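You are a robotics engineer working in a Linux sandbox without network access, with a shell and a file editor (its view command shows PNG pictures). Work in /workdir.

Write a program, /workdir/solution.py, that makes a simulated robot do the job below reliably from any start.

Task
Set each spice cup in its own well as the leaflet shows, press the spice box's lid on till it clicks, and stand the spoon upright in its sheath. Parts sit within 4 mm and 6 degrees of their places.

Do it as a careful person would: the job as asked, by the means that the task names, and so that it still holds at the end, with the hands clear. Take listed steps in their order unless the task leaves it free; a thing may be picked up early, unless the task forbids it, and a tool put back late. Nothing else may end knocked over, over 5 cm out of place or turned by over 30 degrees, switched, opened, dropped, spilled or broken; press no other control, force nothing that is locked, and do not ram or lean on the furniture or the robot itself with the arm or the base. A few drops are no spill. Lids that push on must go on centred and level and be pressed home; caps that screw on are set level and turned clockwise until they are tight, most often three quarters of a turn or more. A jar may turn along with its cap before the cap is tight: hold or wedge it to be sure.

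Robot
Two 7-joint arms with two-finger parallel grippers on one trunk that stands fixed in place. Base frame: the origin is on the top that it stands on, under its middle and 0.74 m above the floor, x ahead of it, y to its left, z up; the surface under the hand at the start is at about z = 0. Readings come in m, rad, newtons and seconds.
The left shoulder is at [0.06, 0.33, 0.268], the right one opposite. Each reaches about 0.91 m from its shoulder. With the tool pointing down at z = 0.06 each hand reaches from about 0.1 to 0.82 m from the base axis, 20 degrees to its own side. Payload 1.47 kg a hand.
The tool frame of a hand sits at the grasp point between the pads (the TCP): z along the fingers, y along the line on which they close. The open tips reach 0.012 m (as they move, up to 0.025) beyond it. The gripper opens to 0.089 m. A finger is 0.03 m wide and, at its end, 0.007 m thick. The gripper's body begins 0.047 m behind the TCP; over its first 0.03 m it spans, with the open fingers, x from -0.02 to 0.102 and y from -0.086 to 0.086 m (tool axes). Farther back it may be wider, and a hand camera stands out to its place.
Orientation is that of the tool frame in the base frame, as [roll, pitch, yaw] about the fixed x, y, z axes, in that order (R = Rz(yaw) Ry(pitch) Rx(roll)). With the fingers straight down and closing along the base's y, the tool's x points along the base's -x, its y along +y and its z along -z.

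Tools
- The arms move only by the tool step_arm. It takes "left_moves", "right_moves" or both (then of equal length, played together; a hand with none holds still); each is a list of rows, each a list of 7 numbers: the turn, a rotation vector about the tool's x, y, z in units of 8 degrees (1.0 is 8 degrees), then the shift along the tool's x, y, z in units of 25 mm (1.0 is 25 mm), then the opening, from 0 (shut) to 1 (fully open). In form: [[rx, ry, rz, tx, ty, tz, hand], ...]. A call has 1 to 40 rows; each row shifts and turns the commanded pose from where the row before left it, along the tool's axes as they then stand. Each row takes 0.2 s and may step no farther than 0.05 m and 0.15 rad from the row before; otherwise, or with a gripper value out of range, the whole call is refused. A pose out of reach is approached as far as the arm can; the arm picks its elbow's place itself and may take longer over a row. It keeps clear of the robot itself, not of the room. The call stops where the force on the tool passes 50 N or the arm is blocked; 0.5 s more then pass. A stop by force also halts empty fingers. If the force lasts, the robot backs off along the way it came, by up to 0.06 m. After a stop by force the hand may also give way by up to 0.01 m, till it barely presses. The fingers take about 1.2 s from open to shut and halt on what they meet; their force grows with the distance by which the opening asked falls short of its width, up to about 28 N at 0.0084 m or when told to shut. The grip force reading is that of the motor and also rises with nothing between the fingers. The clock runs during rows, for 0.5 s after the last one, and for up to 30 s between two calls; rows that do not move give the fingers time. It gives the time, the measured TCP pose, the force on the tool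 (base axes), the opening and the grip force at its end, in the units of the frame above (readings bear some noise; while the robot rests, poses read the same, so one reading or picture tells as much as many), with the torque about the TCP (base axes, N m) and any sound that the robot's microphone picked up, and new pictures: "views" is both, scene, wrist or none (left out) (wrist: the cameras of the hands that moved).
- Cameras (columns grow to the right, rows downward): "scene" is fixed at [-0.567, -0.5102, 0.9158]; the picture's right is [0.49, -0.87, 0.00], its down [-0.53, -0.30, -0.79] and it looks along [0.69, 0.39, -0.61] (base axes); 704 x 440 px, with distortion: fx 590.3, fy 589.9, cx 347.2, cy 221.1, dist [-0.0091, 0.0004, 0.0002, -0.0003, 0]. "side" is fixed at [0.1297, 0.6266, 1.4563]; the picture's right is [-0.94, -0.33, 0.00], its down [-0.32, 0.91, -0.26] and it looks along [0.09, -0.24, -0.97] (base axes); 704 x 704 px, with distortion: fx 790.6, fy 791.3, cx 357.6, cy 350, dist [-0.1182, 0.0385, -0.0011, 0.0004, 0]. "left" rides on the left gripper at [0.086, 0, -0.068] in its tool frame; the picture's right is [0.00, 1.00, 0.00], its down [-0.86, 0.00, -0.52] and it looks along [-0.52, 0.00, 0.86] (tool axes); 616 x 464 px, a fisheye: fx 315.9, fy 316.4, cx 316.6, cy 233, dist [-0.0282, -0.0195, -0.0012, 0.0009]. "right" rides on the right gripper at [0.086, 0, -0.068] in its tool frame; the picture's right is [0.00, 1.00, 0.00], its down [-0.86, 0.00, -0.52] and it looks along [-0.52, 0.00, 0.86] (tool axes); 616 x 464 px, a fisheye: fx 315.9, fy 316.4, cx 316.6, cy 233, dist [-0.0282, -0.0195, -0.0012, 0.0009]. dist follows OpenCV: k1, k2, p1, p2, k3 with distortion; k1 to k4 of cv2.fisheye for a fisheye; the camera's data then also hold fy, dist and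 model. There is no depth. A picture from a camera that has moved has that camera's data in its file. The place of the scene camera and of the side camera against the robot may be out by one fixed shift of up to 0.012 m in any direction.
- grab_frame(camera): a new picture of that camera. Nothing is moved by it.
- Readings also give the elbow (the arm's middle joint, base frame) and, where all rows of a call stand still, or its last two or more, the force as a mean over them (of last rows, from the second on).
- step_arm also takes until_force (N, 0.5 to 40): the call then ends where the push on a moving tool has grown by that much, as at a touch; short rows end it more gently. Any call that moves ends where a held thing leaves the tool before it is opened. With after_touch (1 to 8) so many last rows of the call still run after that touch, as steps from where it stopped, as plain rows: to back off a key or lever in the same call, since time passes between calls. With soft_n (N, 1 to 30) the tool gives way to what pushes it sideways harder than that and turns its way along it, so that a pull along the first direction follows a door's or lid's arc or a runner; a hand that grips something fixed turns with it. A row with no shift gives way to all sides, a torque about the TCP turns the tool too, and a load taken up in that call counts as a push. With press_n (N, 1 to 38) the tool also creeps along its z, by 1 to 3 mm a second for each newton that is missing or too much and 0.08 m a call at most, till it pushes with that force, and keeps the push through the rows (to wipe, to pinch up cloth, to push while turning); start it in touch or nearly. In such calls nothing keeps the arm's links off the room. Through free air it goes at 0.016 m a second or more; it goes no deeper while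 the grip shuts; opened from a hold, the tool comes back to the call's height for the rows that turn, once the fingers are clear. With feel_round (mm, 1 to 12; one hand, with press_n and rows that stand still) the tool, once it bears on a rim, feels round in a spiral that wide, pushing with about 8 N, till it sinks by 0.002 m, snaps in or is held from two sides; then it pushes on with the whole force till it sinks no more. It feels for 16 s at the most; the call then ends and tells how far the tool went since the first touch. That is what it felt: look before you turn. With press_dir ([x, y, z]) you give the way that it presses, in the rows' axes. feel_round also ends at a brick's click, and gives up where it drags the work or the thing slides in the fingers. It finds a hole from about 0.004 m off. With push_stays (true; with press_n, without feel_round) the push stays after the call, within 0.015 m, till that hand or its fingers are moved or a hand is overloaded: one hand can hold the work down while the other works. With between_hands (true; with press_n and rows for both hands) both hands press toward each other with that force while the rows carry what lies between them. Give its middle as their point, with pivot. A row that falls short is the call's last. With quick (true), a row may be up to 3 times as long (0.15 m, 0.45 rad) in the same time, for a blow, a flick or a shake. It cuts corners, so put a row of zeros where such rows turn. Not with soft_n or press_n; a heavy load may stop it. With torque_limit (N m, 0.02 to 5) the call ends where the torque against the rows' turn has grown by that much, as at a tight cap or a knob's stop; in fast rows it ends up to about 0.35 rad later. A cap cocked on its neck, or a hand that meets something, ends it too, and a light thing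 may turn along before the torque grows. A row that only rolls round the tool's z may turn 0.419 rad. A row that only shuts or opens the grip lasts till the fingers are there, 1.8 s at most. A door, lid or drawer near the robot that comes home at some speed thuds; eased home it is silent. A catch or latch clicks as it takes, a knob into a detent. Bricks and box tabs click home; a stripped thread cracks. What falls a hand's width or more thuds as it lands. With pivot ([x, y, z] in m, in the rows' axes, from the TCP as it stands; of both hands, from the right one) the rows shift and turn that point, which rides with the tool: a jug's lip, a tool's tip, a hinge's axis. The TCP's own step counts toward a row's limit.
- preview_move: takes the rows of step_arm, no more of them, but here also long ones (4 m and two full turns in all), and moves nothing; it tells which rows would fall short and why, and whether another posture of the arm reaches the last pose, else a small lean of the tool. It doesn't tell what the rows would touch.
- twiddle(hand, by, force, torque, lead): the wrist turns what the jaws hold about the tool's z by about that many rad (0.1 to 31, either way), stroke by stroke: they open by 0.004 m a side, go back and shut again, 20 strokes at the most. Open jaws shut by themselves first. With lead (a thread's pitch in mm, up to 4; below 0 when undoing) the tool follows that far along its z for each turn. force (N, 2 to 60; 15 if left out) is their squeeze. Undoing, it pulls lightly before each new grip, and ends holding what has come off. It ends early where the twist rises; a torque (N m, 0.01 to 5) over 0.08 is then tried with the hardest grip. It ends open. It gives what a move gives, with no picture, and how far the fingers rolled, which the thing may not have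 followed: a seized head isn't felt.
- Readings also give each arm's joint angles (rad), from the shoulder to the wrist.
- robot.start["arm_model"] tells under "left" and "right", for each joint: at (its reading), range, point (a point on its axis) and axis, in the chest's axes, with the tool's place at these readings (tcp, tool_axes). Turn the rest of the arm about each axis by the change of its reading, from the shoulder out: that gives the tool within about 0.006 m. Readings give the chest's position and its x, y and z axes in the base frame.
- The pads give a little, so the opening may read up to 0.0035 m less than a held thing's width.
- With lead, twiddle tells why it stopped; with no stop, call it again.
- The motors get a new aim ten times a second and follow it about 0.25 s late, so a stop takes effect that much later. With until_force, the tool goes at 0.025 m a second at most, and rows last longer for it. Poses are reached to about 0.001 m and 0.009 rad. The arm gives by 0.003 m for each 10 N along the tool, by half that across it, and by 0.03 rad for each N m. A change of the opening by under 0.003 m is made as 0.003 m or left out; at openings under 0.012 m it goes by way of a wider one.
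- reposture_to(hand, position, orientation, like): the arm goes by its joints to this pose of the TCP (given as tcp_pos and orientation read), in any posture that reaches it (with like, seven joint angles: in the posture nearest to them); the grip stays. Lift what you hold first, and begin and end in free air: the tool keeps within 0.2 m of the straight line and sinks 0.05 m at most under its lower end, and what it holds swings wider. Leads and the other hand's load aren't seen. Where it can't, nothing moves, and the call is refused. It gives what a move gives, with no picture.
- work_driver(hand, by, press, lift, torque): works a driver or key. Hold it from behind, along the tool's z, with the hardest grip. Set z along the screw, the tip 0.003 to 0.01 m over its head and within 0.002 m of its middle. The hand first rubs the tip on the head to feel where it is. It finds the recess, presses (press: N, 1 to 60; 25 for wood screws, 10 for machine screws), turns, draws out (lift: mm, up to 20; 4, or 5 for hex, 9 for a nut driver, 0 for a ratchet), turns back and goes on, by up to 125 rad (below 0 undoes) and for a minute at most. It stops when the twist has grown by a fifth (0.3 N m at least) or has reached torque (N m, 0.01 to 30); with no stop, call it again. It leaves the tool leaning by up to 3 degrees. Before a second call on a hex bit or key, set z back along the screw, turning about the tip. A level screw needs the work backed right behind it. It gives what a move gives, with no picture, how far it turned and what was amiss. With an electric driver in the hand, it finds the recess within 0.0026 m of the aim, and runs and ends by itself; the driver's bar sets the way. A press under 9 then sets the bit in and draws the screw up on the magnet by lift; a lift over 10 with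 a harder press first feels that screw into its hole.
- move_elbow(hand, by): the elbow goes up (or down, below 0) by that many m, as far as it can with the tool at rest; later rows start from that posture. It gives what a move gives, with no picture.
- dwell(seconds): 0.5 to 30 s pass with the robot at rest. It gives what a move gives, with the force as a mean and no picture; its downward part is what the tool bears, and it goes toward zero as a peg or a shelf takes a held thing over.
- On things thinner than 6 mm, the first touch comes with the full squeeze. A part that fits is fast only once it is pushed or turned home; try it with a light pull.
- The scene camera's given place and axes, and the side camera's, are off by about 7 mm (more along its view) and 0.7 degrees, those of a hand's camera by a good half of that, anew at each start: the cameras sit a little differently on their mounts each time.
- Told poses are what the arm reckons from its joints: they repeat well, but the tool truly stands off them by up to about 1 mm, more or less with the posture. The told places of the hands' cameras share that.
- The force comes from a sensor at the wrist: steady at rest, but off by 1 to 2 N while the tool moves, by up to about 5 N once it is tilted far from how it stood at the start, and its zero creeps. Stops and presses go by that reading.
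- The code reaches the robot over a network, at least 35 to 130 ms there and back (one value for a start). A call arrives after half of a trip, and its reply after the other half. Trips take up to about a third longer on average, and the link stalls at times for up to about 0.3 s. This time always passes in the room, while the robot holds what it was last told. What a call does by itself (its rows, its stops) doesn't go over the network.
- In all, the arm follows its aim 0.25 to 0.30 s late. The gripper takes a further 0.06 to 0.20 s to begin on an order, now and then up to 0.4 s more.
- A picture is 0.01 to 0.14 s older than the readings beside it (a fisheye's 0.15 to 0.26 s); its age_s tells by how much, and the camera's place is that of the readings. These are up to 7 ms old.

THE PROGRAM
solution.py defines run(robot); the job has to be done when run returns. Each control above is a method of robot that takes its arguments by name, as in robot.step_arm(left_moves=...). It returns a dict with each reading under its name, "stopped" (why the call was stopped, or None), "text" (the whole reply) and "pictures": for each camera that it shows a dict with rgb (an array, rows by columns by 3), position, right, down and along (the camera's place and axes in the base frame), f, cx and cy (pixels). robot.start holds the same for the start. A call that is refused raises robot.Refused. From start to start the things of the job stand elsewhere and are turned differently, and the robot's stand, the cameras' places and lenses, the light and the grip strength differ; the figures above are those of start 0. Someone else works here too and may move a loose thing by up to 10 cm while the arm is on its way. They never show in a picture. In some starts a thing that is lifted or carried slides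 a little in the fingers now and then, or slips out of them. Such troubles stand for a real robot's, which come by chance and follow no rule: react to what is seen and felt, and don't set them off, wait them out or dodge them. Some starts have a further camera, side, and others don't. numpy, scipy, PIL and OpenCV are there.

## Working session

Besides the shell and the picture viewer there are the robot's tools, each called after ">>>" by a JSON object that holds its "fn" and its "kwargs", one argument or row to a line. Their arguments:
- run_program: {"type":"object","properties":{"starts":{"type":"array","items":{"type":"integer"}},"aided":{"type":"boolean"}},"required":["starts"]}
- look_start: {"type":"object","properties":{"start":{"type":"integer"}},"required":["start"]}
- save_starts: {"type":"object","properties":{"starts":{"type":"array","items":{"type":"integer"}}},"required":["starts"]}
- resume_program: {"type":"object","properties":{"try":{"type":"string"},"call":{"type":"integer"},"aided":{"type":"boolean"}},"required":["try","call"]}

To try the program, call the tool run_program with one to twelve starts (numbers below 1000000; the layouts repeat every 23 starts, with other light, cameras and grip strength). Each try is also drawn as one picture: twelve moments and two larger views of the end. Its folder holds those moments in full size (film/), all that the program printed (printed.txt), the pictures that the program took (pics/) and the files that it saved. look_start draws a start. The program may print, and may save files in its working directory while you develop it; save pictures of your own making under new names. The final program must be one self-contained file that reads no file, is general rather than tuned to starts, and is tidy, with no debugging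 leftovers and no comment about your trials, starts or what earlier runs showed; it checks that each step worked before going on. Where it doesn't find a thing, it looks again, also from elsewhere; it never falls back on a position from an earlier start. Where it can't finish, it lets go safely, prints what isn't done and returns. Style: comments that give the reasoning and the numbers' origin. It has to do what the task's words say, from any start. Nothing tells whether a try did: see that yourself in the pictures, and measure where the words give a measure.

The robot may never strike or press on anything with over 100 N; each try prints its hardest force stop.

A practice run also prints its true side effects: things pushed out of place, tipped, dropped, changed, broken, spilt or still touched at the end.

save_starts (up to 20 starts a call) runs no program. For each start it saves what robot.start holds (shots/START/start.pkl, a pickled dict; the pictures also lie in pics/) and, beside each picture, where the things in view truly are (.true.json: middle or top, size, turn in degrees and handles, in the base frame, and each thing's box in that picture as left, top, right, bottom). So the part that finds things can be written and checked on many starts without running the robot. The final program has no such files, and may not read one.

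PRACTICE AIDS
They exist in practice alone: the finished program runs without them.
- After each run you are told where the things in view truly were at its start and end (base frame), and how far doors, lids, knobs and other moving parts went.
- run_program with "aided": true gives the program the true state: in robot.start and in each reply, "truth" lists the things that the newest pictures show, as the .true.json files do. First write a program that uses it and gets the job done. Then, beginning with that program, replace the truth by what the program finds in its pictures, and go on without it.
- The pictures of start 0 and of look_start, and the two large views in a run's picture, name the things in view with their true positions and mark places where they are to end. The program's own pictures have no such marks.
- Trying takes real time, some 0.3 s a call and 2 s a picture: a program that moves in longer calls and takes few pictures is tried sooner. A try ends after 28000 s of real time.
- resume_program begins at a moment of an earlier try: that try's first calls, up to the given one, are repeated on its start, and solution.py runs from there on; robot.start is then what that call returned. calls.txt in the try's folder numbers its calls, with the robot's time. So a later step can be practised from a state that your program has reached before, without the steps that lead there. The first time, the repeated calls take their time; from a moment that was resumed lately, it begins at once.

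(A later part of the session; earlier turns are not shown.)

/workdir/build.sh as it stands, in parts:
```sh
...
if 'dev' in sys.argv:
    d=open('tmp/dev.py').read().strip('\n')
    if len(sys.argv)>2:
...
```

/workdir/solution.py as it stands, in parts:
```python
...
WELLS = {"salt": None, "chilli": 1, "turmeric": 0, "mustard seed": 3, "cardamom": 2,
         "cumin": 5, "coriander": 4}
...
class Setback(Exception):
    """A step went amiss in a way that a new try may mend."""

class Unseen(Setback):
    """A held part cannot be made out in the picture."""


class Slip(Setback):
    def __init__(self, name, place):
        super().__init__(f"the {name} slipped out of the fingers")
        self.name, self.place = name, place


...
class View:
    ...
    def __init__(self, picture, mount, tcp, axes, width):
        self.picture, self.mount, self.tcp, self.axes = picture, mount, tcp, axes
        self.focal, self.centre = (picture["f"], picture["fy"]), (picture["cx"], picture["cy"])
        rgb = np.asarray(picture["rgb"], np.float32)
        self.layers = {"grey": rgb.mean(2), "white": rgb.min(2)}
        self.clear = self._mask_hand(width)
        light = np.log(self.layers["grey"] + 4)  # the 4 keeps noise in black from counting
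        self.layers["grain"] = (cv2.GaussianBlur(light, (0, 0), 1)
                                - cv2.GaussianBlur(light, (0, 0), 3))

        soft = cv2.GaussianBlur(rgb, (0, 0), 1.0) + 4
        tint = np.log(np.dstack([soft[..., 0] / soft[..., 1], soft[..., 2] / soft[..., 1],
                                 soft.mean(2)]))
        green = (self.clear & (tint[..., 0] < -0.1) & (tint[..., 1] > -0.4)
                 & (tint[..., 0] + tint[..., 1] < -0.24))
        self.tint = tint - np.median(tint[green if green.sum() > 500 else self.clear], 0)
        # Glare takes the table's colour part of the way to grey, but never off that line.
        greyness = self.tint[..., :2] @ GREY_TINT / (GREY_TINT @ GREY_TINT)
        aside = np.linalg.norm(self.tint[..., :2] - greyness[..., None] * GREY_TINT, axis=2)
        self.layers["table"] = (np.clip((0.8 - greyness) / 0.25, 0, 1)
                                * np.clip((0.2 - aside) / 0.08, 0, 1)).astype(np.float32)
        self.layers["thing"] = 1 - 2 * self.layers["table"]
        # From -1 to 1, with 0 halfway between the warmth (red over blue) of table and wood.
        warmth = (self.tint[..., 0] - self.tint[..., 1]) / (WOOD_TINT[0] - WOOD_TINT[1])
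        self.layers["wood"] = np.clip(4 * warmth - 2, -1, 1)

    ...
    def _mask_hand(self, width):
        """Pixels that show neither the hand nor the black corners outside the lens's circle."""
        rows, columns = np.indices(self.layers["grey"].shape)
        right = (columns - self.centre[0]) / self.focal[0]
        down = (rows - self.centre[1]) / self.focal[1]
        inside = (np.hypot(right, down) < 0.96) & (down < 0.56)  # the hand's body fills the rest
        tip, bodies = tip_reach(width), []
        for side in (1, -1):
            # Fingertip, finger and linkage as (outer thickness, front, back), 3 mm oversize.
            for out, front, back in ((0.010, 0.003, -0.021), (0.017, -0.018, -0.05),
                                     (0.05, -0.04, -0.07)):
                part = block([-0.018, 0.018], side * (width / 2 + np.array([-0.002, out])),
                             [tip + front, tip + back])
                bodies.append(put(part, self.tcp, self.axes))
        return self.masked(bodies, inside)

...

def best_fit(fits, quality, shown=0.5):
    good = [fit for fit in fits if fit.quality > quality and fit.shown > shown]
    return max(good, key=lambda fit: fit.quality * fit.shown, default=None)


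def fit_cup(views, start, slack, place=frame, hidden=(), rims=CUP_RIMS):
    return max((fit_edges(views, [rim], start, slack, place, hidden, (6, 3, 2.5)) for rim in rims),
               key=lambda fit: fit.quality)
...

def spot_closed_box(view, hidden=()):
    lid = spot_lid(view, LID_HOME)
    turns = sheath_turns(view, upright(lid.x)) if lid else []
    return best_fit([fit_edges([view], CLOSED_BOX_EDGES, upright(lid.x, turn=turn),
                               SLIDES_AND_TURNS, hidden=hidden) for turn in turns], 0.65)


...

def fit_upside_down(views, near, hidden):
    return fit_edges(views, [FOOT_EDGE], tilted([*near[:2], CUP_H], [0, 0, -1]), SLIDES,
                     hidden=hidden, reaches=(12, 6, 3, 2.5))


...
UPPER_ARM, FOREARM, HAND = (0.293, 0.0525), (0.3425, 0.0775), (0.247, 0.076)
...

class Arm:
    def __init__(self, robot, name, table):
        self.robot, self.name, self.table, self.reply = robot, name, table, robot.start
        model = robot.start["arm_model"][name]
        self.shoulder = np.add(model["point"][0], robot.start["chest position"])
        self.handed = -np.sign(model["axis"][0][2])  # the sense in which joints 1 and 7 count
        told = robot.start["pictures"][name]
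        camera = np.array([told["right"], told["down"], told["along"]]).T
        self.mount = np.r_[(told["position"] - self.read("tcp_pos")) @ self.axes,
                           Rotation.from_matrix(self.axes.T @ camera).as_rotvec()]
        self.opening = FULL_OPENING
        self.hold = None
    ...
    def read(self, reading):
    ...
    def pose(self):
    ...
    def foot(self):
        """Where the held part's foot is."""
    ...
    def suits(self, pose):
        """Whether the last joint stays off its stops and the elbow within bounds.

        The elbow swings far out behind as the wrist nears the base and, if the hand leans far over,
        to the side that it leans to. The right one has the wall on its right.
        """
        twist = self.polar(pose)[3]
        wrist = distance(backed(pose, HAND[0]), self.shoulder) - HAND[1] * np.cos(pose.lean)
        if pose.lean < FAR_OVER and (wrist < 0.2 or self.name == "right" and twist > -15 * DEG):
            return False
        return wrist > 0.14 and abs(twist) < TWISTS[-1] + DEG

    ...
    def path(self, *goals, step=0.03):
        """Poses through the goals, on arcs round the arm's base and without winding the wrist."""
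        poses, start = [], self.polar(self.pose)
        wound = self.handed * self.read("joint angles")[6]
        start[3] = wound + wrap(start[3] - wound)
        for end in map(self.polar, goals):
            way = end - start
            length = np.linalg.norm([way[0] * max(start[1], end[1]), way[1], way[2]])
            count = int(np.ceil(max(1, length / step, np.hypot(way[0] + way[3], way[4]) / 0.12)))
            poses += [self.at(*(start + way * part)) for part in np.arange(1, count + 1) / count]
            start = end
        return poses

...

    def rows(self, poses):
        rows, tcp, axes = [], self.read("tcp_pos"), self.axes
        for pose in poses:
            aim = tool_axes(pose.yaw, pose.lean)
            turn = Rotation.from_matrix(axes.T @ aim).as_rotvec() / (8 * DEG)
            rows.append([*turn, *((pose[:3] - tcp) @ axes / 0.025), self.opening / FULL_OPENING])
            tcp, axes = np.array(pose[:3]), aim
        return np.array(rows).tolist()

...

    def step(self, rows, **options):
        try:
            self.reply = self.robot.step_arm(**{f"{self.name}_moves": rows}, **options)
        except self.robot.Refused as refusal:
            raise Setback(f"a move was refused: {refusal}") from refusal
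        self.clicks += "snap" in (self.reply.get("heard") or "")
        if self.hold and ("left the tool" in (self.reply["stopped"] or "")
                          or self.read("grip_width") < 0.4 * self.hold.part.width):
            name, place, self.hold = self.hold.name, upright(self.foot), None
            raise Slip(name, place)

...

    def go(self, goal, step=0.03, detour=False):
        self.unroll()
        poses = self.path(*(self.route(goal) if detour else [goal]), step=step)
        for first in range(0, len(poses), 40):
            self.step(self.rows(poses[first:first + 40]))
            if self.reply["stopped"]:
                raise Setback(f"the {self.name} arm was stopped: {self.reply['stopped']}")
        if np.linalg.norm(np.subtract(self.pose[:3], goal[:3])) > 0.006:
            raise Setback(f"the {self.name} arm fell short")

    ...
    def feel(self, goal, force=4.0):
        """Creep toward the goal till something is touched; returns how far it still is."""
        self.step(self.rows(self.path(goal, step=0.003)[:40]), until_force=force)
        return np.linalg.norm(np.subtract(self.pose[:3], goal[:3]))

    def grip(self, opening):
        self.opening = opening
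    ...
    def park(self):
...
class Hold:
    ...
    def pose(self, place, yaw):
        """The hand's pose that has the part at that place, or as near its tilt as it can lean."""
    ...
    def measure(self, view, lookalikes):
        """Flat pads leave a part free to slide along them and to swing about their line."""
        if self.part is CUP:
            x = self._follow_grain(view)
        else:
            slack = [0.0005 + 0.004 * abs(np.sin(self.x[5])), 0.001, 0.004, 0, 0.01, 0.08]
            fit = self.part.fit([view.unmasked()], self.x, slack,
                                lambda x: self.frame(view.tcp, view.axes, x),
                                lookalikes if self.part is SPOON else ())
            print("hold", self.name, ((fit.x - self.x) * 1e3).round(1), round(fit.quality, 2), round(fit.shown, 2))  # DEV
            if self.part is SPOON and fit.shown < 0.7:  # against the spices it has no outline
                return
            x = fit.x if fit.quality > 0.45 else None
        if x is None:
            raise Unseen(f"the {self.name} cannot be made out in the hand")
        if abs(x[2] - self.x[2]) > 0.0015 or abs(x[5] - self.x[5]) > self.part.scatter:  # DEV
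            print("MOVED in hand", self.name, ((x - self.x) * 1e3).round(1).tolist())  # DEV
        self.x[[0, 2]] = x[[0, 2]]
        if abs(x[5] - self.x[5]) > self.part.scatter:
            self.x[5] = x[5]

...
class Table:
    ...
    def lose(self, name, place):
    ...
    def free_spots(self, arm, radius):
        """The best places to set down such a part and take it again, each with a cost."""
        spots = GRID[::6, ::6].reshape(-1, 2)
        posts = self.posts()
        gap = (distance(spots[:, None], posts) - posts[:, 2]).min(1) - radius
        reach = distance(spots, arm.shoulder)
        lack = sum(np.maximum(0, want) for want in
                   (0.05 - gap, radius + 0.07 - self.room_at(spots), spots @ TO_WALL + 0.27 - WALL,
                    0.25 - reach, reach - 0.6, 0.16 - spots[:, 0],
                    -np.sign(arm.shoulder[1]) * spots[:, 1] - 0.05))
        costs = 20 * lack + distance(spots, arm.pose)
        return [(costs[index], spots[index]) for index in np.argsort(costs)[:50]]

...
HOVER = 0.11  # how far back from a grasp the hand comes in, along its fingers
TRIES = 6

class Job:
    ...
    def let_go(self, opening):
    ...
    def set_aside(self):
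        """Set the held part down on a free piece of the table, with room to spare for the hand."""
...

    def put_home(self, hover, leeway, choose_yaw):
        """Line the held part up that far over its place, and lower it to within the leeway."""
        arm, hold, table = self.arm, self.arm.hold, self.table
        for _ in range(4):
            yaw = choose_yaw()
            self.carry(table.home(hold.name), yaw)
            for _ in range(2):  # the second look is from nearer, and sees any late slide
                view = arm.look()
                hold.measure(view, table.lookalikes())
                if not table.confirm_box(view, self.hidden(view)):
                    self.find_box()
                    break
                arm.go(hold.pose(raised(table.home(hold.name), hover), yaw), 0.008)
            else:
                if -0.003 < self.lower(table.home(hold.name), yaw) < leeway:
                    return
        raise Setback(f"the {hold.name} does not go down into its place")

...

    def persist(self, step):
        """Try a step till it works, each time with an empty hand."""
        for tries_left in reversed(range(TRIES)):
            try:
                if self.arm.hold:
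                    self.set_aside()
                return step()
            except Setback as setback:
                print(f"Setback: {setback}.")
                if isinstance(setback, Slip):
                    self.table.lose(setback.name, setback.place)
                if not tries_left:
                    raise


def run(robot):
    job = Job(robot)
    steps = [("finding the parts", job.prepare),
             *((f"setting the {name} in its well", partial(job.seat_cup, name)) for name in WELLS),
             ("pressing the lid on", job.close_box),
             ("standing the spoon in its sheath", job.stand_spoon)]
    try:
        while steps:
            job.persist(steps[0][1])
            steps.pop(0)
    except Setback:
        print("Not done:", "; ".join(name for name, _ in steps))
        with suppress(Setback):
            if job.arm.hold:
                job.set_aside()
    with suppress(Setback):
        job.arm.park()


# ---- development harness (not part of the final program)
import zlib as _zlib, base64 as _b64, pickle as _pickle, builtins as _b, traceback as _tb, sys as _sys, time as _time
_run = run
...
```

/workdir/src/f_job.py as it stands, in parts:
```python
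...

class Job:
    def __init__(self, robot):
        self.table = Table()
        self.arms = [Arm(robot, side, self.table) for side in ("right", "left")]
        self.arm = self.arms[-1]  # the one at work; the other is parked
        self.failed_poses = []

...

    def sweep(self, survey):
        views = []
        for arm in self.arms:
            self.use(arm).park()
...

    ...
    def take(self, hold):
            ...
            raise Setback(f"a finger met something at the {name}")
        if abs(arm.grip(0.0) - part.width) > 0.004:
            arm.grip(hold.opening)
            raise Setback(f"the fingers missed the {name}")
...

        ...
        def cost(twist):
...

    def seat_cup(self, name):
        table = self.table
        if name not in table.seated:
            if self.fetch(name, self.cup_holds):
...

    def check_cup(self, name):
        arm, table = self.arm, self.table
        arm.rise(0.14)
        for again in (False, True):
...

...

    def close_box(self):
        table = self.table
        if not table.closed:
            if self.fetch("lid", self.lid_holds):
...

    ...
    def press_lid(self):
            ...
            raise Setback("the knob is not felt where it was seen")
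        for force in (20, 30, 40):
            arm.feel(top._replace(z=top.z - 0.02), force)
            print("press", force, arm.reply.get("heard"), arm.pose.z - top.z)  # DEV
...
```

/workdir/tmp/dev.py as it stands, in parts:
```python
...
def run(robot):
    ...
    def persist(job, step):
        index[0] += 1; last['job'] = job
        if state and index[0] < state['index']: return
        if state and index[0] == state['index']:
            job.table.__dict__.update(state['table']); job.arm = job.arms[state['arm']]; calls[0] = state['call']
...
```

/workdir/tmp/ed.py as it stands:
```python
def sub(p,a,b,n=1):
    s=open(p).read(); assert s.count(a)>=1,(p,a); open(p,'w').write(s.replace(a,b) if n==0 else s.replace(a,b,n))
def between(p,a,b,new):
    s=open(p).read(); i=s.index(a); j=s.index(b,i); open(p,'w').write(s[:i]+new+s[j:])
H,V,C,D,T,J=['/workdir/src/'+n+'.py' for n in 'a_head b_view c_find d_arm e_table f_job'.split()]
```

```bash
cd /workdir; PYTHONPATH=tmp python - <<'E'
from ed import *
sub(H,'''class Unseen(Setback):
    """A held part cannot be made out in the picture."""


class Slip(Setback):
    def __init__''','''class Slip(Setback):
    """A part has left the fingers over that place."""

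    def __init__''')
sub(D,'raise Unseen(','raise Setback(')
sub(J,'TRIES = 6','TRIES = 8  # for each step; a slip and the search after it can use up two or three')
s=open(J).read()
i=s.index('    def persist(self, step):')
s=s[:i]+'''    def persist(self, step):
        """Try a step, each time with an empty hand, till it works; says whether it did."""
        for _ in range(TRIES):
            try:
                if self.arm.hold:
                    self.set_aside()
                step()
                return True
            except (Setback, ValueError) as setback:  # the latter from a fit that has run wild
                print(f"Setback: {setback}.")
                if isinstance(setback, Slip):
                    self.table.lose(setback.name, setback.place)
        return False

    def withdraw(self):
        """Leave the hand empty and clear of the table, however the job has ended."""
        for put_down in (self.set_aside, self.set_straight_down):
            with suppress(Setback):
                if self.arm.hold:
                    put_down()
        with suppress(Setback):
            self.arm.park()


def run(robot):
    job = Job(robot)
    steps = [("finding the parts", job.prepare),
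             *((f"setting the {name} in its well", partial(job.seat_cup, name)) for name in WELLS),
             ("pressing the lid on", job.close_box),
             ("standing the spoon in its sheath", job.stand_spoon)]
    while steps and job.persist(steps[0][1]):
        steps.pop(0)
    job.withdraw()
    if steps:
        print("Not done:", "; ".join(name for name, _ in steps))
'''
open(J,'w').write(s)
sub(J,'''    def put_home(self, hover''','''    def set_straight_down(self):
        """Where no free place is in reach, leave the held part on whatever is under it."""
        arm = self.arm
        for _ in range(3):  # one feel goes 0.12 m at the most
            arm.feel(arm.pose._replace(z=arm.pose.z - arm.foot[2]))
            if arm.reply["stopped"]:
                break
        self.let_go(arm.hold.part.opening)

    def put_home(self, hover''')
s=open('tmp/dev.py').read()
s=s.replace("if state and index[0] < state['index']: return\n","if state and index[0] < state['index']: return True\n")
open('tmp/dev.py','w').write(s)
E
./build.sh; awk 'length>100{print FILENAME": "FNR": "length": "$0}' solution.py; grep -n 'Unseen' solution.py; python - <<'E'
import ast
t=ast.parse(open('/workdir/solution.py').read())
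print([ (f.name) for f in ast.walk(t) if isinstance(f,(ast.FunctionDef,ast.ClassDef)) and not ast.get_docstring(f) and f.end_lineno-f.lineno>6])
E
```

```text
1868 solution.py
['Arm', 'Job', 'run', '__init__', 'covers', '__init__', 'rows', 'step', 'go', '__init__', '__init__', 'sweep', 'seat_cup', 'check_cup', 'close_box']
```

```bash
cd /workdir; PYTHONPATH=tmp python - <<'E'
from ed import *
sub(V,'''        green = (self.clear''','''        # The table top, the measure of all colours, is a green with more blue in it than red.
        green = (self.clear''')
sub(V,'''        inside = (np.hypot(right, down) < 0.96) & (down < 0.56)  # the hand's body fills the rest
''','''        # The lens's circle ends 55 degrees off its axis, and the hand's body begins 32 under it.
        inside = (np.hypot(right, down) < 0.96) & (down < 0.56)
''')
sub(C,'''def best_fit(fits, quality, shown=0.5):
''','''def best_fit(fits, quality, shown=0.5):
    """The best of the fits that pass these bars.

    The right shape in the right place has a quality of 0.8 to 1, and chance gives about 0.5. The
    bars lie between the two: high for a search, lower where a known part is only measured again.
    """
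''')
sub(C,'''def spot_closed_box(view, hidden=()):
''','''def spot_closed_box(view, hidden=()):
    """With the lid on, only its ring and the sheath are left to fit."""
''')
sub(C,'''def fit_upside_down(views, near, hidden):
''','''def fit_upside_down(views, near, hidden):
    """A cup that stands on its mouth shows no spice, only the edge of its foot."""
''')
sub(D,'''class Arm:
''','''class Arm:
    """One arm, its latest readings, its camera's mount and what its hand holds."""

''')
sub(D,'''        """Poses through the goals, on arcs round the arm's base and without winding the wrist."""
''','''        """Poses through the goals, on arcs round the arm's base and without winding the wrist.

        They are at most a step and 0.12 rad apart; a row may be 0.05 m and 0.15 rad long.
        """
''')
sub(D,'''    def rows(self, poses):
''','''    def rows(self, poses):
        """Poses as step_arm's rows: each from the last, in units of 8 degrees and 25 mm."""
''')
sub(D,'''    def step(self, rows, **options):
''','''    def step(self, rows, **options):
        """Play rows, listen for the lid's click, and notice if the held part has gone."""
''')
sub(D,'''    def go(self, goal, step=0.03, detour=False):
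''','''    def go(self, goal, step=0.03, detour=False):
        """Move through free air. Poses are reached to about 1 mm, so 6 mm off is out of reach."""
''')
sub(D,'''        """Creep toward the goal till something is touched; returns how far it still is."""
''','''        """Creep toward the goal till something is touched; returns how far it still is.

        The force has to be well over the 1 to 2 N by which a moving tool's reading is off.
        """
''')
sub(D,'''        to the side that it leans to. The right one has the wall on its right.
''','''        to the side that it leans to. The right one has the wall on its right. With the wrist 0.14 m
        from the shoulder's axis, the upper arm already leans back by 50 degrees.
''')
sub(T,'''        """The best places to set down such a part and take it again, each with a cost."""
''','''        """The best places to set down such a part and take it again, each with a cost.

        They leave room for the open fingers, are far enough from the wall for a leaning hand, and
        lie on the arm's own side where it reaches upright: from 0.25 to 0.6 m out.
        """
''')
sub(J,'''class Job:
''','''class Job:
    """The steps of the job. Each raises a Setback unless it sees or feels that it has worked."""

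''')
sub(J,'''    def sweep(self, survey):
''','''    def sweep(self, survey):
        """Pictures of the whole table, one arm after the other."""
''')
sub(J,'''        if abs(arm.grip(0.0) - part.width) > 0.004:
''','''        if abs(arm.grip(0.0) - part.width) > 0.004:  # the pads give by up to 3.5 mm
''')
sub(J,'''    def seat_cup(self, name):
''','''    def seat_cup(self, name):
        """Set a cup in its well, unless it is there already, and look that it sits right."""
''')
sub(J,'''    def check_cup(self, name):
''','''    def check_cup(self, name):
        """Look for the cup's rim over its well, and once more in case the box has been moved."""
''')
sub(J,'''    def close_box(self):
''','''    def close_box(self):
        """Lay the lid on, and press it only once it is seen to be level and centred."""
''')
sub(J,'''        for force in (20, 30, 40):
''','''        for force in (20, 30, 40):  # a catch takes up to 40 N
''')
E
./build.sh; awk 'length>100{print FILENAME": "FNR": "length": "$0}' solution.py; grep -n 'def \(lid_holds\|cup_holds\|plan_seat\|roomiest\)' -A3 src/f_job.py | head -30; cd tmp; python - <<'E'
from lib import *
import types
# check the two new statements in the comments
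a=Arm.__new__(Arm)
out,up=0.14,0.05+HAND[0]-0.268
upper,fore,span=np.hypot(*UPPER_ARM),np.hypot(*FOREARM),np.hypot(out,up)
for z in (0.05,0.1,0.16,0.3):
    up=z+HAND[0]-0.268; span=np.hypot(out,up)
    sh=np.arccos(np.clip((upper**2+span**2-fore**2)/(2*upper*span),-1,1))
    print(z,np.degrees(np.pi/2-np.arctan2(up,out)-sh-np.arctan2(*UPPER_ARM[::-1])))
print(np.degrees([.96,.56]))
E
```

```text
1899 solution.py
367:    def roomiest_yaw(self):
368-        arm, home = self.arm, self.table.home(self.arm.hold.name)
369-        return self.choose((0.0, arm.hold, home, yaw) for yaw in arm.heading(home) + TWISTS)[2]
370-
--
373:    def plan_seat(self, hold):
374-        """The cost and the yaw that leave the fingers room in the box and the hand outside it."""
375-        table, home = self.table, self.table.home(hold.name)
376-        heading = self.arm.heading(home)
--
386:    def cup_holds(self, name, place):
387-        aside = min((0.0, ASIDE, -ASIDE), key=lambda aside: (
388-            self.plan_seat(Hold(name, place, 0.0, aside=aside))[0] + 0.15 * (aside != 0)))
389-        for yaw in self.arm.heading(place) + TWISTS[::3]:
--
424:    def lid_holds(self, name, place):
425-        for yaw in self.arm.heading(place) + TWISTS[::3]:
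426-            yield 0.0, Hold(name, place, yaw)
427-        yield from self.leaning_holds(name, place, 20)
0.05 -31.51027834327489
0.1 -44.909759423575736
0.16 -52.897101763766116
0.3 -53.782154858846525
[55.0039 32.0856]
```

```bash
cd /workdir; PYTHONPATH=tmp python - <<'E'
from ed import *
sub(D,"already leans back by 50 degrees","already leans back by about 50 degrees")
E
./build.sh; awk 'length>100' solution.py; rm -rf src_v6; cp -r src src_v6; cp solution.py tmp/final_v6.py; tail -52 solution.py
```

```text
1899 solution.py
            table.lose("spoon", table.home("spoon"))
            self.let_go(0.03)
            if abs(hold.x[5]) < 25 * DEG and self.check_spoon():
                return
        raise Setback("the spoon does not stand upright in its sheath")

    def check_spoon(self):
        """Seen from over the box, the spoon stands clear against the table."""
        arm, table, home = self.arm, self.table, self.table.home("spoon")
        arm.rise()
        views = [self.look_down(home, TRAVEL_Z, home[3] + side * DEG - arm.heading(home))
                 for side in (130, 230)]
        starts = [upright(home, FLOOR, home[3] + turn * DEG) for turn in range(0, 360, 45)]
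        fit = fit_cover(views, SPOON_BODIES, starts, [0.002, 0.002, 0.002, 0.3, 0.05, 0.05],
                        hidden=table.lookalikes())
        return fit.quality > 0.6 and fit.shown > 0.3 and table.is_home("spoon", fit.x)

    def persist(self, step):
        """Try a step, each time with an empty hand, till it works; says whether it did."""
        for _ in range(TRIES):
            try:
                if self.arm.hold:
                    self.set_aside()
                step()
                return True
            except (Setback, ValueError) as setback:  # the latter from a fit that has run wild
                print(f"Setback: {setback}.")
                if isinstance(setback, Slip):
                    self.table.lose(setback.name, setback.place)
        return False

    def withdraw(self):
        """Leave the hand empty and clear of the table, however the job has ended."""
        for put_down in (self.set_aside, self.set_straight_down):
            with suppress(Setback):
                if self.arm.hold:
                    put_down()
        with suppress(Setback):
            self.arm.park()


def run(robot):
    job = Job(robot)
    steps = [("finding the parts", job.prepare),
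             *((f"setting the {name} in its well", partial(job.seat_cup, name)) for name in WELLS),
             ("pressing the lid on", job.close_box),
             ("standing the spoon in its sheath", job.stand_spoon)]
    while steps and job.persist(steps[0][1]):
        steps.pop(0)
    job.withdraw()
    if steps:
        print("Not done:", "; ".join(name for name, _ in steps))
```

>>> {"fn": "run_program", "kwargs": {
  "starts": [226,227,228,229,230,231,232,233,234,235,236,237],
  "aided": false
}}

```text
start 226: the program ran to its end; ended at 619 s after 350 calls; force stops 0; side effects: none; picture: runs/043_start226/film.png
truly, at the start (base frame, m): spice box middle [0.398, 0.132, 0.02], turned -147.0 degrees; salt cup middle [0.213, 0.42, 0.021], turned -138.0 degrees; turmeric cup middle [0.046, -0.096, 0.021], turned -156.0 degrees; chilli cup middle [0.13, 0.046, 0.021], turned 58.0 degrees; cardamom cup middle [0.447, 0.393, 0.021], turned 107.0 degrees; mustard seed cup middle [0.2, 0.223, 0.021], turned 131.0 degrees; coriander cup middle [0.233, -0.037, 0.021], turned -19.0 degrees; cumin cup middle [0.123, -0.175, 0.021], turned -70.0 degrees; spice spoon middle [0.604, 0.516, 0.055], turned -166.0 degrees; spice box lid middle [0.598, 0.3, 0.027], turned -135.0 degrees; leaflet middle [0.594, -0.026, 0.133], turned -137.0 degrees; spoon stand middle [0.604, 0.516, 0.014], turned -166.0 degrees
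truly, at the end (base frame, m): spice box middle [0.398, 0.132, 0.02], turned -147.0 degrees; salt cup middle [0.41, 0.14, 0.025], turned 162.0 degrees; turmeric cup middle [0.356, 0.106, 0.025], turned -94.0 degrees; chilli cup middle [0.413, 0.076, 0.025], turned -17.0 degrees; cardamom cup middle [0.467, 0.11, 0.025], turned 70.0 degrees; mustard seed cup middle [0.464, 0.174, 0.025], turned -168.0 degrees; coriander cup middle [0.407, 0.204, 0.025], turned 14.0 degrees; cumin cup middle [0.354, 0.169, 0.025], turned -44.0 degrees; spice spoon middle [0.308, 0.074, 0.055], turned -147.0 degrees; spice box lid middle [0.41, 0.14, 0.049], turned -161.0 degrees; second socket switch middle [0.316, -0.458, 0.407], turned to -7.0 degrees (shut -7.0, open 7.0)
truly, parts that move: second socket switch turns from -7 (shut) to 7 (open) degrees: -7 at the start, -7 to -7 on the way, -7 at the end

start 227: the program ran to its end; ended at 616 s after 342 calls; force stops 0; side effects: none; picture: runs/043_start227/film.png
truly, at the start (base frame, m): spice box middle [0.405, 0.141, 0.02], turned 124.0 degrees; salt cup middle [0.376, 0.408, 0.021], turned -50.0 degrees; turmeric cup middle [0.103, -0.128, 0.021], turned -94.0 degrees; chilli cup middle [0.145, 0.118, 0.021], turned 29.0 degrees; cardamom cup middle [0.308, 0.52, 0.021], turned 110.0 degrees; mustard seed cup middle [0.321, 0.335, 0.021], turned -170.0 degrees; coriander cup middle [0.119, -0.022, 0.021], turned -18.0 degrees; cumin cup middle [0.249, 0.051, 0.021], turned -70.0 degrees; spice spoon middle [0.713, 0.454, 0.055], turned -130.0 degrees; spice box lid middle [0.615, 0.291, 0.027], turned -133.0 degrees; leaflet middle [0.593, -0.042, 0.133], turned -135.0 degrees
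truly, at the end (base frame, m): spice box middle [0.405, 0.141, 0.02], turned 124.0 degrees; salt cup middle [0.413, 0.129, 0.025], turned -84.0 degrees; turmeric cup middle [0.378, 0.182, 0.025], turned -49.0 degrees; chilli cup middle [0.348, 0.124, 0.025], turned 88.0 degrees; cardamom cup middle [0.384, 0.071, 0.025], turned -54.0 degrees; mustard seed cup middle [0.449, 0.075, 0.025], turned 146.0 degrees; coriander cup middle [0.477, 0.132, 0.025], turned -23.0 degrees; cumin cup middle [0.442, 0.185, 0.025], turned 36.0 degrees; spice spoon middle [0.346, 0.229, 0.055], turned 124.0 degrees; spice box lid middle [0.413, 0.128, 0.049], turned -154.0 degrees; second socket switch middle [0.316, -0.458, 0.407], turned to -7.0 degrees (shut -7.0, open 7.0)
truly, parts that move: second socket switch turns from -7 (shut) to 7 (open) degrees: -7 at the start, -7 to -7 on the way, -7 at the end
Setback: the cardamom is not where it was.
Setback: the coriander slipped out of the fingers.

start 228: the program ran to its end; ended at 615 s after 345 calls; force stops 0; side effects: none; picture: runs/043_start228/film.png
truly, at the start (base frame, m): spice box middle [0.378, 0.135, 0.02], turned 135.0 degrees; salt cup middle [0.452, 0.518, 0.021], turned -161.0 degrees; turmeric cup middle [0.024, -0.196, 0.021], turned 174.0 degrees; chilli cup middle [0.257, -0.116, 0.021], turned 155.0 degrees; cardamom cup middle [0.203, 0.352, 0.021], turned 94.0 degrees; mustard seed cup middle [0.171, 0.183, 0.021], turned -16.0 degrees; coriander cup middle [0.162, -0.057, 0.021], turned 120.0 degrees; cumin cup middle [0.183, 0.065, 0.021], turned -123.0 degrees; spice spoon middle [0.602, 0.475, 0.055], turned -159.0 degrees; spice box lid middle [0.561, 0.278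, 0.027], turned -131.0 degrees; leaflet middle [0.647, 0.028, 0.133], turned -135.0 degrees; spoon stand middle [0.602, 0.475, 0.014], turned -159.0 degrees
truly, at the end (base frame, m): spice box middle [0.378, 0.135, 0.02], turned 135.0 degrees; salt cup middle [0.388, 0.125, 0.025], turned 142.0 degrees; turmeric cup middle [0.343, 0.171, 0.025], turned -156.0 degrees; chilli cup middle [0.326, 0.108, 0.025], turned 131.0 degrees; cardamom cup middle [0.372, 0.062, 0.025], turned -21.0 degrees; mustard seed cup middle [0.434, 0.079, 0.025], turned 2.0 degrees; coriander cup middle [0.451, 0.141, 0.025], turned 96.0 degrees; cumin cup middle [0.406, 0.187, 0.025], turned -11.0 degrees; spice spoon middle [0.303, 0.212, 0.055], turned 134.0 degrees; spice box lid middle [0.389, 0.125, 0.049], turned -142.0 degrees; second socket switch middle [0.316, -0.458, 0.407], turned to -7.0 degrees (shut -7.0, open 7.0)
truly, parts that move: second socket switch turns from -7 (shut) to 7 (open) degrees: -7 at the start, -7 to -7 on the way, -7 at the end

start 229: the program ran to its end; ended at 614 s after 335 calls; force stops 0; side effects: none; picture: runs/043_start229/film.png
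truly, at the start (base frame, m): spice box middle [0.414, 0.12, 0.02], turned -122.0 degrees; salt cup middle [0.509, 0.508, 0.021], turned -143.0 degrees; turmeric cup middle [0.157, -0.112, 0.021], turned 53.0 degrees; chilli cup middle [0.305, -0.144, 0.021], turned 166.0 degrees; cardamom cup middle [0.708, 0.454, 0.021], turned -41.0 degrees; mustard seed cup middle [0.215, 0.003, 0.021], turned -152.0 degrees; coriander cup middle [0.178, 0.083, 0.021], turned 144.0 degrees; cumin cup middle [0.152, 0.272, 0.021], turned 38.0 degrees; spice spoon middle [0.602, 0.503, 0.055], turned -134.0 degrees; spice box lid middle [0.598, 0.301, 0.027], turned -135.0 degrees; second socket switch middle [0.316, -0.458, 0.407], turned to -7.0 degrees (shut -7.0, open 7.0); spoon stand middle [0.602, 0.503, 0.014], turned -134.0 degrees; leaflet middle [0.593, -0.042, 0.133], turned -135.0 degrees
truly, at the end (base frame, m): spice box middle [0.414, 0.12, 0.02], turned -122.0 degrees; salt cup middle [0.423, 0.132, 0.025], turned 151.0 degrees; turmeric cup middle [0.387, 0.078, 0.025], turned 19.0 degrees; chilli cup middle [0.452, 0.076, 0.025], turned -125.0 degrees; cardamom cup middle [0.487, 0.131, 0.025], turned -52.0 degrees; mustard seed cup middle [0.456, 0.186, 0.025], turned -42.0 degrees; coriander cup middle [0.393, 0.189, 0.025], turned 145.0 degrees; cumin cup middle [0.358, 0.136, 0.025], turned 38.0 degrees; spice spoon middle [0.357, 0.031, 0.055], turned -122.0 degrees; spice box lid middle [0.422, 0.132, 0.049], turned -165.0 degrees; second socket switch middle [0.316, -0.458, 0.407], turned to -7.0 degrees (shut -7.0, open 7.0)
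truly, parts that move: second socket switch turns from -7 (shut) to 7 (open) degrees: -7 at the start, -7 to -7 on the way, -7 at the end
Setback: the salt is not seen in its well.

start 230: the program ran to its end; ended at 701 s after 409 calls; force stops 0; side effects: none; picture: runs/043_start230/film.png
truly, at the start (base frame, m): spice box middle [0.392, 0.109, 0.02], turned 142.0 degrees; salt cup middle [0.242, 0.343, 0.021], turned -137.0 degrees; turmeric cup middle [0.089, -0.164, 0.021], turned 105.0 degrees; chilli cup middle [0.12, 0.004, 0.021], turned 160.0 degrees; cardamom cup middle [0.532, 0.589, 0.021], turned -73.0 degrees; mustard seed cup middle [0.045, 0.154, 0.021], turned -125.0 degrees; coriander cup middle [0.25, 0.012, 0.021], turned -38.0 degrees; cumin cup middle [0.167, 0.301, 0.021], turned 143.0 degrees; spice spoon middle [0.474, 0.497, 0.055], turned -118.0 degrees; spice box lid middle [0.598, 0.287, 0.027], turned -136.0 degrees; second socket switch middle [0.316, -0.458, 0.407], turned to -7.0 degrees (shut -7.0, open 7.0); spoon stand middle [0.474, 0.497, 0.014], turned -118.0 degrees; leaflet middle [0.593, -0.042, 0.133], turned -135.0 degrees
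truly, at the end (base frame, m): spice box middle [0.392, 0.109, 0.02], turned 142.0 degrees; salt cup middle [0.405, 0.1, 0.025], turned -163.0 degrees; turmeric cup middle [0.353, 0.139, 0.025], turned 135.0 degrees; chilli cup middle [0.344, 0.076, 0.025], turned -166.0 degrees; cardamom cup middle [0.395, 0.037, 0.025], turned 161.0 degrees; mustard seed cup middle [0.454, 0.06, 0.025], turned -80.0 degrees; coriander cup middle [0.464, 0.124, 0.025], turned 44.0 degrees; cumin cup middle [0.413, 0.164, 0.025], turned 133.0 degrees; spice spoon middle [0.308, 0.175, 0.055], turned 142.0 degrees; spice box lid middle [0.404, 0.1, 0.049], turned -168.0 degrees; second socket switch middle [0.316, -0.458, 0.407], turned to -7.0 degrees (shut -7.0, open 7.0); spoon stand middle [0.474, 0.497, 0.014], turned -118.0 degrees
truly, parts that move: second socket switch turns from -7 (shut) to 7 (open) degrees: -7 at the start, -7 to -7 on the way, -7 at the end
Setback: the salt slipped out of the fingers.
Setback: the salt slipped out of the fingers.
Setback: the cumin slipped out of the fingers.
Setback: the cumin slipped out of the fingers.

start 231: the program ran to its end; ended at 580 s after 357 calls; force stops 0; side effects: none; picture: runs/043_start231/film.png
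truly, at the start (base frame, m): spice box middle [0.381, 0.142, 0.02], turned -150.0 degrees; salt cup middle [0.72, 0.487, 0.021], turned 152.0 degrees; turmeric cup middle [0.158, 0.044, 0.021], turned -5.0 degrees; chilli cup middle [0.244, 0.322, 0.021], turned -137.0 degrees; cardamom cup middle [0.42, 0.373, 0.021], turned 173.0 degrees; mustard seed cup middle [0.145, 0.16, 0.021], turned 138.0 degrees; coriander cup middle [0.11, -0.194, 0.021], turned 172.0 degrees; cumin cup middle [0.206, 0.238, 0.021], turned -25.0 degrees; spice spoon middle [0.51, 0.496, 0.055], turned -98.0 degrees; spice box lid middle [0.598, 0.3, 0.027], turned -135.0 degrees; leaflet middle [0.593, -0.042, 0.133], turned -135.0 degrees; spoon stand middle [0.51, 0.496, 0.014], turned -98.0 degrees
truly, at the end (base frame, m): spice box middle [0.381, 0.142, 0.02], turned -150.0 degrees; salt cup middle [0.394, 0.15, 0.025], turned 109.0 degrees; turmeric cup middle [0.338, 0.117, 0.025], turned 38.0 degrees; chilli cup middle [0.393, 0.085, 0.025], turned 144.0 degrees; cardamom cup middle [0.449, 0.117, 0.025], turned 138.0 degrees; mustard seed cup middle [0.449, 0.181, 0.025], turned -109.0 degrees; coriander cup middle [0.393, 0.213, 0.025], turned 162.0 degrees; cumin cup middle [0.338, 0.181, 0.025], turned -36.0 degrees; spice spoon middle [0.289, 0.088, 0.055], turned -150.0 degrees; spice box lid middle [0.393, 0.149, 0.049], turned -161.0 degrees; second socket switch middle [0.316, -0.458, 0.407], turned to -7.0 degrees (shut -7.0, open 7.0)
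truly, parts that move: second socket switch turns from -7 (shut) to 7 (open) degrees: -7 at the start, -7 to -7 on the way, -7 at the end

start 232: the program ran to its end; ended at 596 s after 344 calls; force stops 0; side effects: none; picture: runs/043_start232/film.png
truly, at the start (base frame, m): spice box middle [0.336, 0.124, 0.02], turned -135.0 degrees; salt cup middle [0.284, 0.368, 0.021], turned -55.0 degrees; turmeric cup middle [0.129, -0.135, 0.021], turned 45.0 degrees; chilli cup middle [0.2, 0.276, 0.021], turned -43.0 degrees; cardamom cup middle [0.638, 0.519, 0.021], turned -67.0 degrees; mustard seed cup middle [0.497, 0.07, 0.021], turned 87.0 degrees; coriander cup middle [0.23, -0.105, 0.021], turned 104.0 degrees; cumin cup middle [0.114, 0.105, 0.021], turned 101.0 degrees; spice spoon middle [0.479, 0.428, 0.055], turned -170.0 degrees; spice box lid middle [0.576, 0.252, 0.027], turned -136.0 degrees; leaflet middle [0.558, -0.077, 0.133], turned -135.0 degrees; spoon stand middle [0.479, 0.428, 0.014], turned -170.0 degrees
truly, at the end (base frame, m): spice box middle [0.336, 0.124, 0.02], turned -135.0 degrees; salt cup middle [0.347, 0.135, 0.025], turned -99.0 degrees; turmeric cup middle [0.301, 0.089, 0.025], turned 140.0 degrees; chilli cup middle [0.363, 0.072, 0.025], turned -89.0 degrees; cardamom cup middle [0.408, 0.118, 0.025], turned -101.0 degrees; mustard seed cup middle [0.392, 0.18, 0.025], turned -147.0 degrees; coriander cup middle [0.33, 0.197, 0.025], turned 153.0 degrees; cumin cup middle [0.285, 0.151, 0.025], turned 135.0 degrees; spice spoon middle [0.26, 0.048, 0.055], turned -135.0 degrees; spice box lid middle [0.347, 0.134, 0.049], turned -162.0 degrees; second socket switch middle [0.281,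 -0.493, 0.407], turned to -7.0 degrees (shut -7.0, open 7.0)
truly, parts that move: second socket switch turns from -7 (shut) to 7 (open) degrees: -7 at the start, -7 to -7 on the way, -7 at the end
Setback: the mustard seed is not where it was.

start 233: the program ran to its end; ended at 525 s after 309 calls; force stops 0; side effects: none; picture: runs/043_start233/film.png
truly, at the start (base frame, m): spice box middle [0.391, 0.157, 0.02], turned -136.0 degrees; salt cup middle [0.661, 0.573, 0.021], turned -11.0 degrees; turmeric cup middle [0.16, -0.003, 0.021], turned 152.0 degrees; chilli cup middle [0.179, 0.094, 0.021], turned 69.0 degrees; cardamom cup middle [0.264, 0.267, 0.021], turned -120.0 degrees; mustard seed cup middle [0.247, -0.089, 0.021], turned 174.0 degrees; coriander cup middle [0.098, 0.149, 0.021], turned -41.0 degrees; cumin cup middle [0.301, -0.006, 0.021], turned -53.0 degrees; spice spoon middle [0.713, 0.437, 0.055], turned -164.0 degrees; spice box lid middle [0.598, 0.3, 0.027], turned -135.0 degrees; leaflet middle [0.653, 0.035, 0.133], turned -135.0 degrees; spoon stand middle [0.713, 0.437, 0.014], turned -164.0 degrees
truly, at the end (base frame, m): spice box middle [0.391, 0.157, 0.02], turned -136.0 degrees; salt cup middle [0.402, 0.168, 0.025], turned -58.0 degrees; turmeric cup middle [0.356, 0.123, 0.025], turned 111.0 degrees; chilli cup middle [0.417, 0.104, 0.025], turned 63.0 degrees; cardamom cup middle [0.463, 0.149, 0.025], turned -117.0 degrees; mustard seed cup middle [0.449, 0.212, 0.025], turned 176.0 degrees; coriander cup middle [0.386, 0.23, 0.025], turned -39.0 degrees; cumin cup middle [0.341, 0.185, 0.025], turned 25.0 degrees; spice spoon middle [0.314, 0.085, 0.055], turned -136.0 degrees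; spice box lid middle [0.402, 0.167, 0.049], turned -158.0 degrees; second socket switch middle [0.316, -0.458, 0.407], turned to -7.0 degrees (shut -7.0, open 7.0)
truly, parts that move: second socket switch turns from -7 (shut) to 7 (open) degrees: -7 at the start, -7 to -7 on the way, -7 at the end

start 234: the program ran to its end; ended at 842 s after 455 calls; force stops 0; side effects: none; picture: runs/043_start234/film.png
truly, at the start (base frame, m): spice box middle [0.419, 0.134, 0.02], turned -148.0 degrees; salt cup middle [0.582, 0.248, 0.021], turned -61.0 degrees; turmeric cup middle [0.292, -0.037, 0.021], turned -145.0 degrees; chilli cup middle [0.2, 0.051, 0.021], turned -128.0 degrees; cardamom cup middle [0.423, 0.408, 0.021], turned -73.0 degrees; mustard seed cup middle [0.25, 0.268, 0.021], turned -124.0 degrees; coriander cup middle [0.12, 0.159, 0.021], turned 42.0 degrees; cumin cup middle [0.141, -0.084, 0.021], turned -109.0 degrees; spice spoon middle [0.475, 0.542, 0.055], turned -103.0 degrees; spice box lid middle [0.708, 0.368, 0.027], turned -125.0 degrees; leaflet middle [0.593, -0.042, 0.133], turned -135.0 degrees; spoon stand middle [0.475, 0.542, 0.014], turned -103.0 degrees
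truly, at the end (base frame, m): spice box middle [0.419, 0.134, 0.02], turned -148.0 degrees; salt cup middle [0.431, 0.142, 0.025], turned -78.0 degrees; turmeric cup middle [0.376, 0.107, 0.025], turned 168.0 degrees; chilli cup middle [0.433, 0.078, 0.025], turned -139.0 degrees; cardamom cup middle [0.488, 0.112, 0.025], turned -155.0 degrees; mustard seed cup middle [0.486, 0.175, 0.025], turned -85.0 degrees; coriander cup middle [0.428, 0.206, 0.025], turned 25.0 degrees; cumin cup middle [0.374, 0.172, 0.025], turned 117.0 degrees; spice spoon middle [0.329, 0.077, 0.055], turned -147.0 degrees; spice box lid middle [0.431, 0.142, 0.049], turned -161.0 degrees; second socket switch middle [0.316, -0.458, 0.407], turned to -7.0 degrees (shut -7.0, open 7.0); spoon stand middle [0.475, 0.542, 0.014], turned -103.0 degrees
truly, parts that move: second socket switch turns from -7 (shut) to 7 (open) degrees: -7 at the start, -7 to -7 on the way, -7 at the end
Setback: the turmeric is not where it was.
Setback: the cardamom slipped out of the fingers.
Setback: the cardamom slipped out of the fingers.
Setback: the lid slipped out of the fingers.

start 235: the program ran to its end; ended at 491 s after 283 calls; force stops 0; side effects: none; picture: runs/043_start235/film.png
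truly, at the start (base frame, m): spice box middle [0.419, 0.118, 0.02], turned -138.0 degrees; salt cup middle [0.527, 0.517, 0.021], turned 85.0 degrees; turmeric cup middle [0.203, 0.071, 0.021], turned -65.0 degrees; chilli cup middle [0.398, 0.373, 0.021], turned -124.0 degrees; cardamom cup middle [0.274, 0.458, 0.021], turned 152.0 degrees; mustard seed cup middle [0.327, -0.075, 0.021], turned -25.0 degrees; coriander cup middle [0.314, 0.261, 0.021], turned -140.0 degrees; cumin cup middle [0.233, 0.161, 0.021], turned -144.0 degrees; spice spoon middle [0.602, 0.48, 0.055], turned -116.0 degrees; spice box lid middle [0.716, 0.353, 0.027], turned 128.0 degrees; leaflet middle [0.593, -0.042, 0.133], turned -135.0 degrees; spoon stand middle [0.602, 0.48, 0.014], turned -116.0 degrees
truly, at the end (base frame, m): spice box middle [0.419, 0.118, 0.02], turned -138.0 degrees; salt cup middle [0.43, 0.129, 0.025], turned 35.0 degrees; turmeric cup middle [0.383, 0.085, 0.025], turned 27.0 degrees; chilli cup middle [0.443, 0.064, 0.025], turned 164.0 degrees; cardamom cup middle [0.491, 0.108, 0.025], turned 104.0 degrees; mustard seed cup middle [0.478, 0.17, 0.025], turned -19.0 degrees; coriander cup middle [0.417, 0.19, 0.025], turned 158.0 degrees; cumin cup middle [0.369, 0.148, 0.025], turned -146.0 degrees; spice spoon middle [0.34, 0.046, 0.055], turned -138.0 degrees; spice box lid middle [0.43, 0.128, 0.049], turned 97.0 degrees; second socket switch middle [0.316, -0.458, 0.407], turned to -7.0 degrees (shut -7.0, open 7.0)
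truly, parts that move: second socket switch turns from -7 (shut) to 7 (open) degrees: -7 at the start, -7 to -7 on the way, -7 at the end

start 236: the program ran to its end; ended at 652 s after 367 calls; force stops 0; side effects: none; picture: runs/043_start236/film.png
truly, at the start (base frame, m): spice box middle [0.364, 0.141, 0.02], turned -135.0 degrees; salt cup middle [0.422, 0.396, 0.021], turned 100.0 degrees; turmeric cup middle [0.204, 0.001, 0.021], turned -54.0 degrees; chilli cup middle [0.191, 0.289, 0.021], turned -86.0 degrees; cardamom cup middle [0.286, 0.356, 0.021], turned -52.0 degrees; mustard seed cup middle [0.274, -0.059, 0.021], turned -71.0 degrees; coriander cup middle [0.105, 0.207, 0.021], turned 103.0 degrees; cumin cup middle [0.149, 0.089, 0.021], turned 128.0 degrees; spice spoon middle [0.719, 0.421, 0.055], turned -106.0 degrees; spice box lid middle [0.585, 0.298, 0.027], turned -138.0 degrees; leaflet middle [0.567, -0.046, 0.133], turned -134.0 degrees
truly, at the end (base frame, m): spice box middle [0.364, 0.141, 0.02], turned -135.0 degrees; salt cup middle [0.374, 0.151, 0.025], turned 60.0 degrees; turmeric cup middle [0.329, 0.106, 0.025], turned 42.0 degrees; chilli cup middle [0.391, 0.089, 0.025], turned -139.0 degrees; cardamom cup middle [0.437, 0.135, 0.025], turned -67.0 degrees; mustard seed cup middle [0.419, 0.197, 0.025], turned -67.0 degrees; coriander cup middle [0.358, 0.213, 0.025], turned 97.0 degrees; cumin cup middle [0.313, 0.167, 0.025], turned 163.0 degrees; spice spoon middle [0.289, 0.066, 0.055], turned -135.0 degrees; spice box lid middle [0.374, 0.151, 0.049], turned -164.0 degrees; second socket switch middle [0.316, -0.458, 0.407], turned to -7.0 degrees (shut -7.0, open 7.0)
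truly, parts that move: second socket switch turns from -7 (shut) to 7 (open) degrees: -7 at the start, -7 to -7 on the way, -7 at the end
Setback: the cardamom slipped out of the fingers.
Setback: the cumin slipped out of the fingers.
Setback: the cumin slipped out of the fingers.

start 237: the program ran to its end; ended at 571 s after 339 calls; force stops 0; side effects: none; picture: runs/043_start237/film.png
truly, at the start (base frame, m): spice box middle [0.406, 0.144, 0.02], turned 147.0 degrees; salt cup middle [0.446, 0.402, 0.021], turned 49.0 degrees; turmeric cup middle [0.065, -0.124, 0.021], turned 171.0 degrees; chilli cup middle [0.167, 0.261, 0.021], turned 25.0 degrees; cardamom cup middle [0.306, 0.387, 0.021], turned 6.0 degrees; mustard seed cup middle [0.274, 0.285, 0.021], turned -52.0 degrees; coriander cup middle [0.285, -0.012, 0.021], turned 8.0 degrees; cumin cup middle [0.128, 0.025, 0.021], turned -141.0 degrees; spice spoon middle [0.514, 0.544, 0.055], turned -148.0 degrees; spice box lid middle [0.598, 0.3, 0.027], turned -135.0 degrees; leaflet middle [0.586, -0.038, 0.133], turned -134.0 degrees; spoon stand middle [0.514, 0.544, 0.014], turned -148.0 degrees
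truly, at the end (base frame, m): spice box middle [0.406, 0.144, 0.02], turned 147.0 degrees; salt cup middle [0.417, 0.136, 0.025], turned 13.0 degrees; turmeric cup middle [0.364, 0.172, 0.025], turned -83.0 degrees; chilli cup middle [0.362, 0.107, 0.025], turned 101.0 degrees; cardamom cup middle [0.415, 0.072, 0.025], turned -98.0 degrees; mustard seed cup middle [0.472, 0.102, 0.025], turned -68.0 degrees; coriander cup middle [0.475, 0.166, 0.025], turned -23.0 degrees; cumin cup middle [0.422, 0.2, 0.025], turned -83.0 degrees; spice spoon middle [0.315, 0.202, 0.055], turned 148.0 degrees; spice box lid middle [0.418, 0.137, 0.049], turned -161.0 degrees; second socket switch middle [0.316, -0.458, 0.407], turned to -7.0 degrees (shut -7.0, open 7.0)
truly, parts that move: second socket switch turns from -7 (shut) to 7 (open) degrees: -7 at the start, -7 to -7 on the way, -7 at the end
Setback: the salt is not where it was.
```

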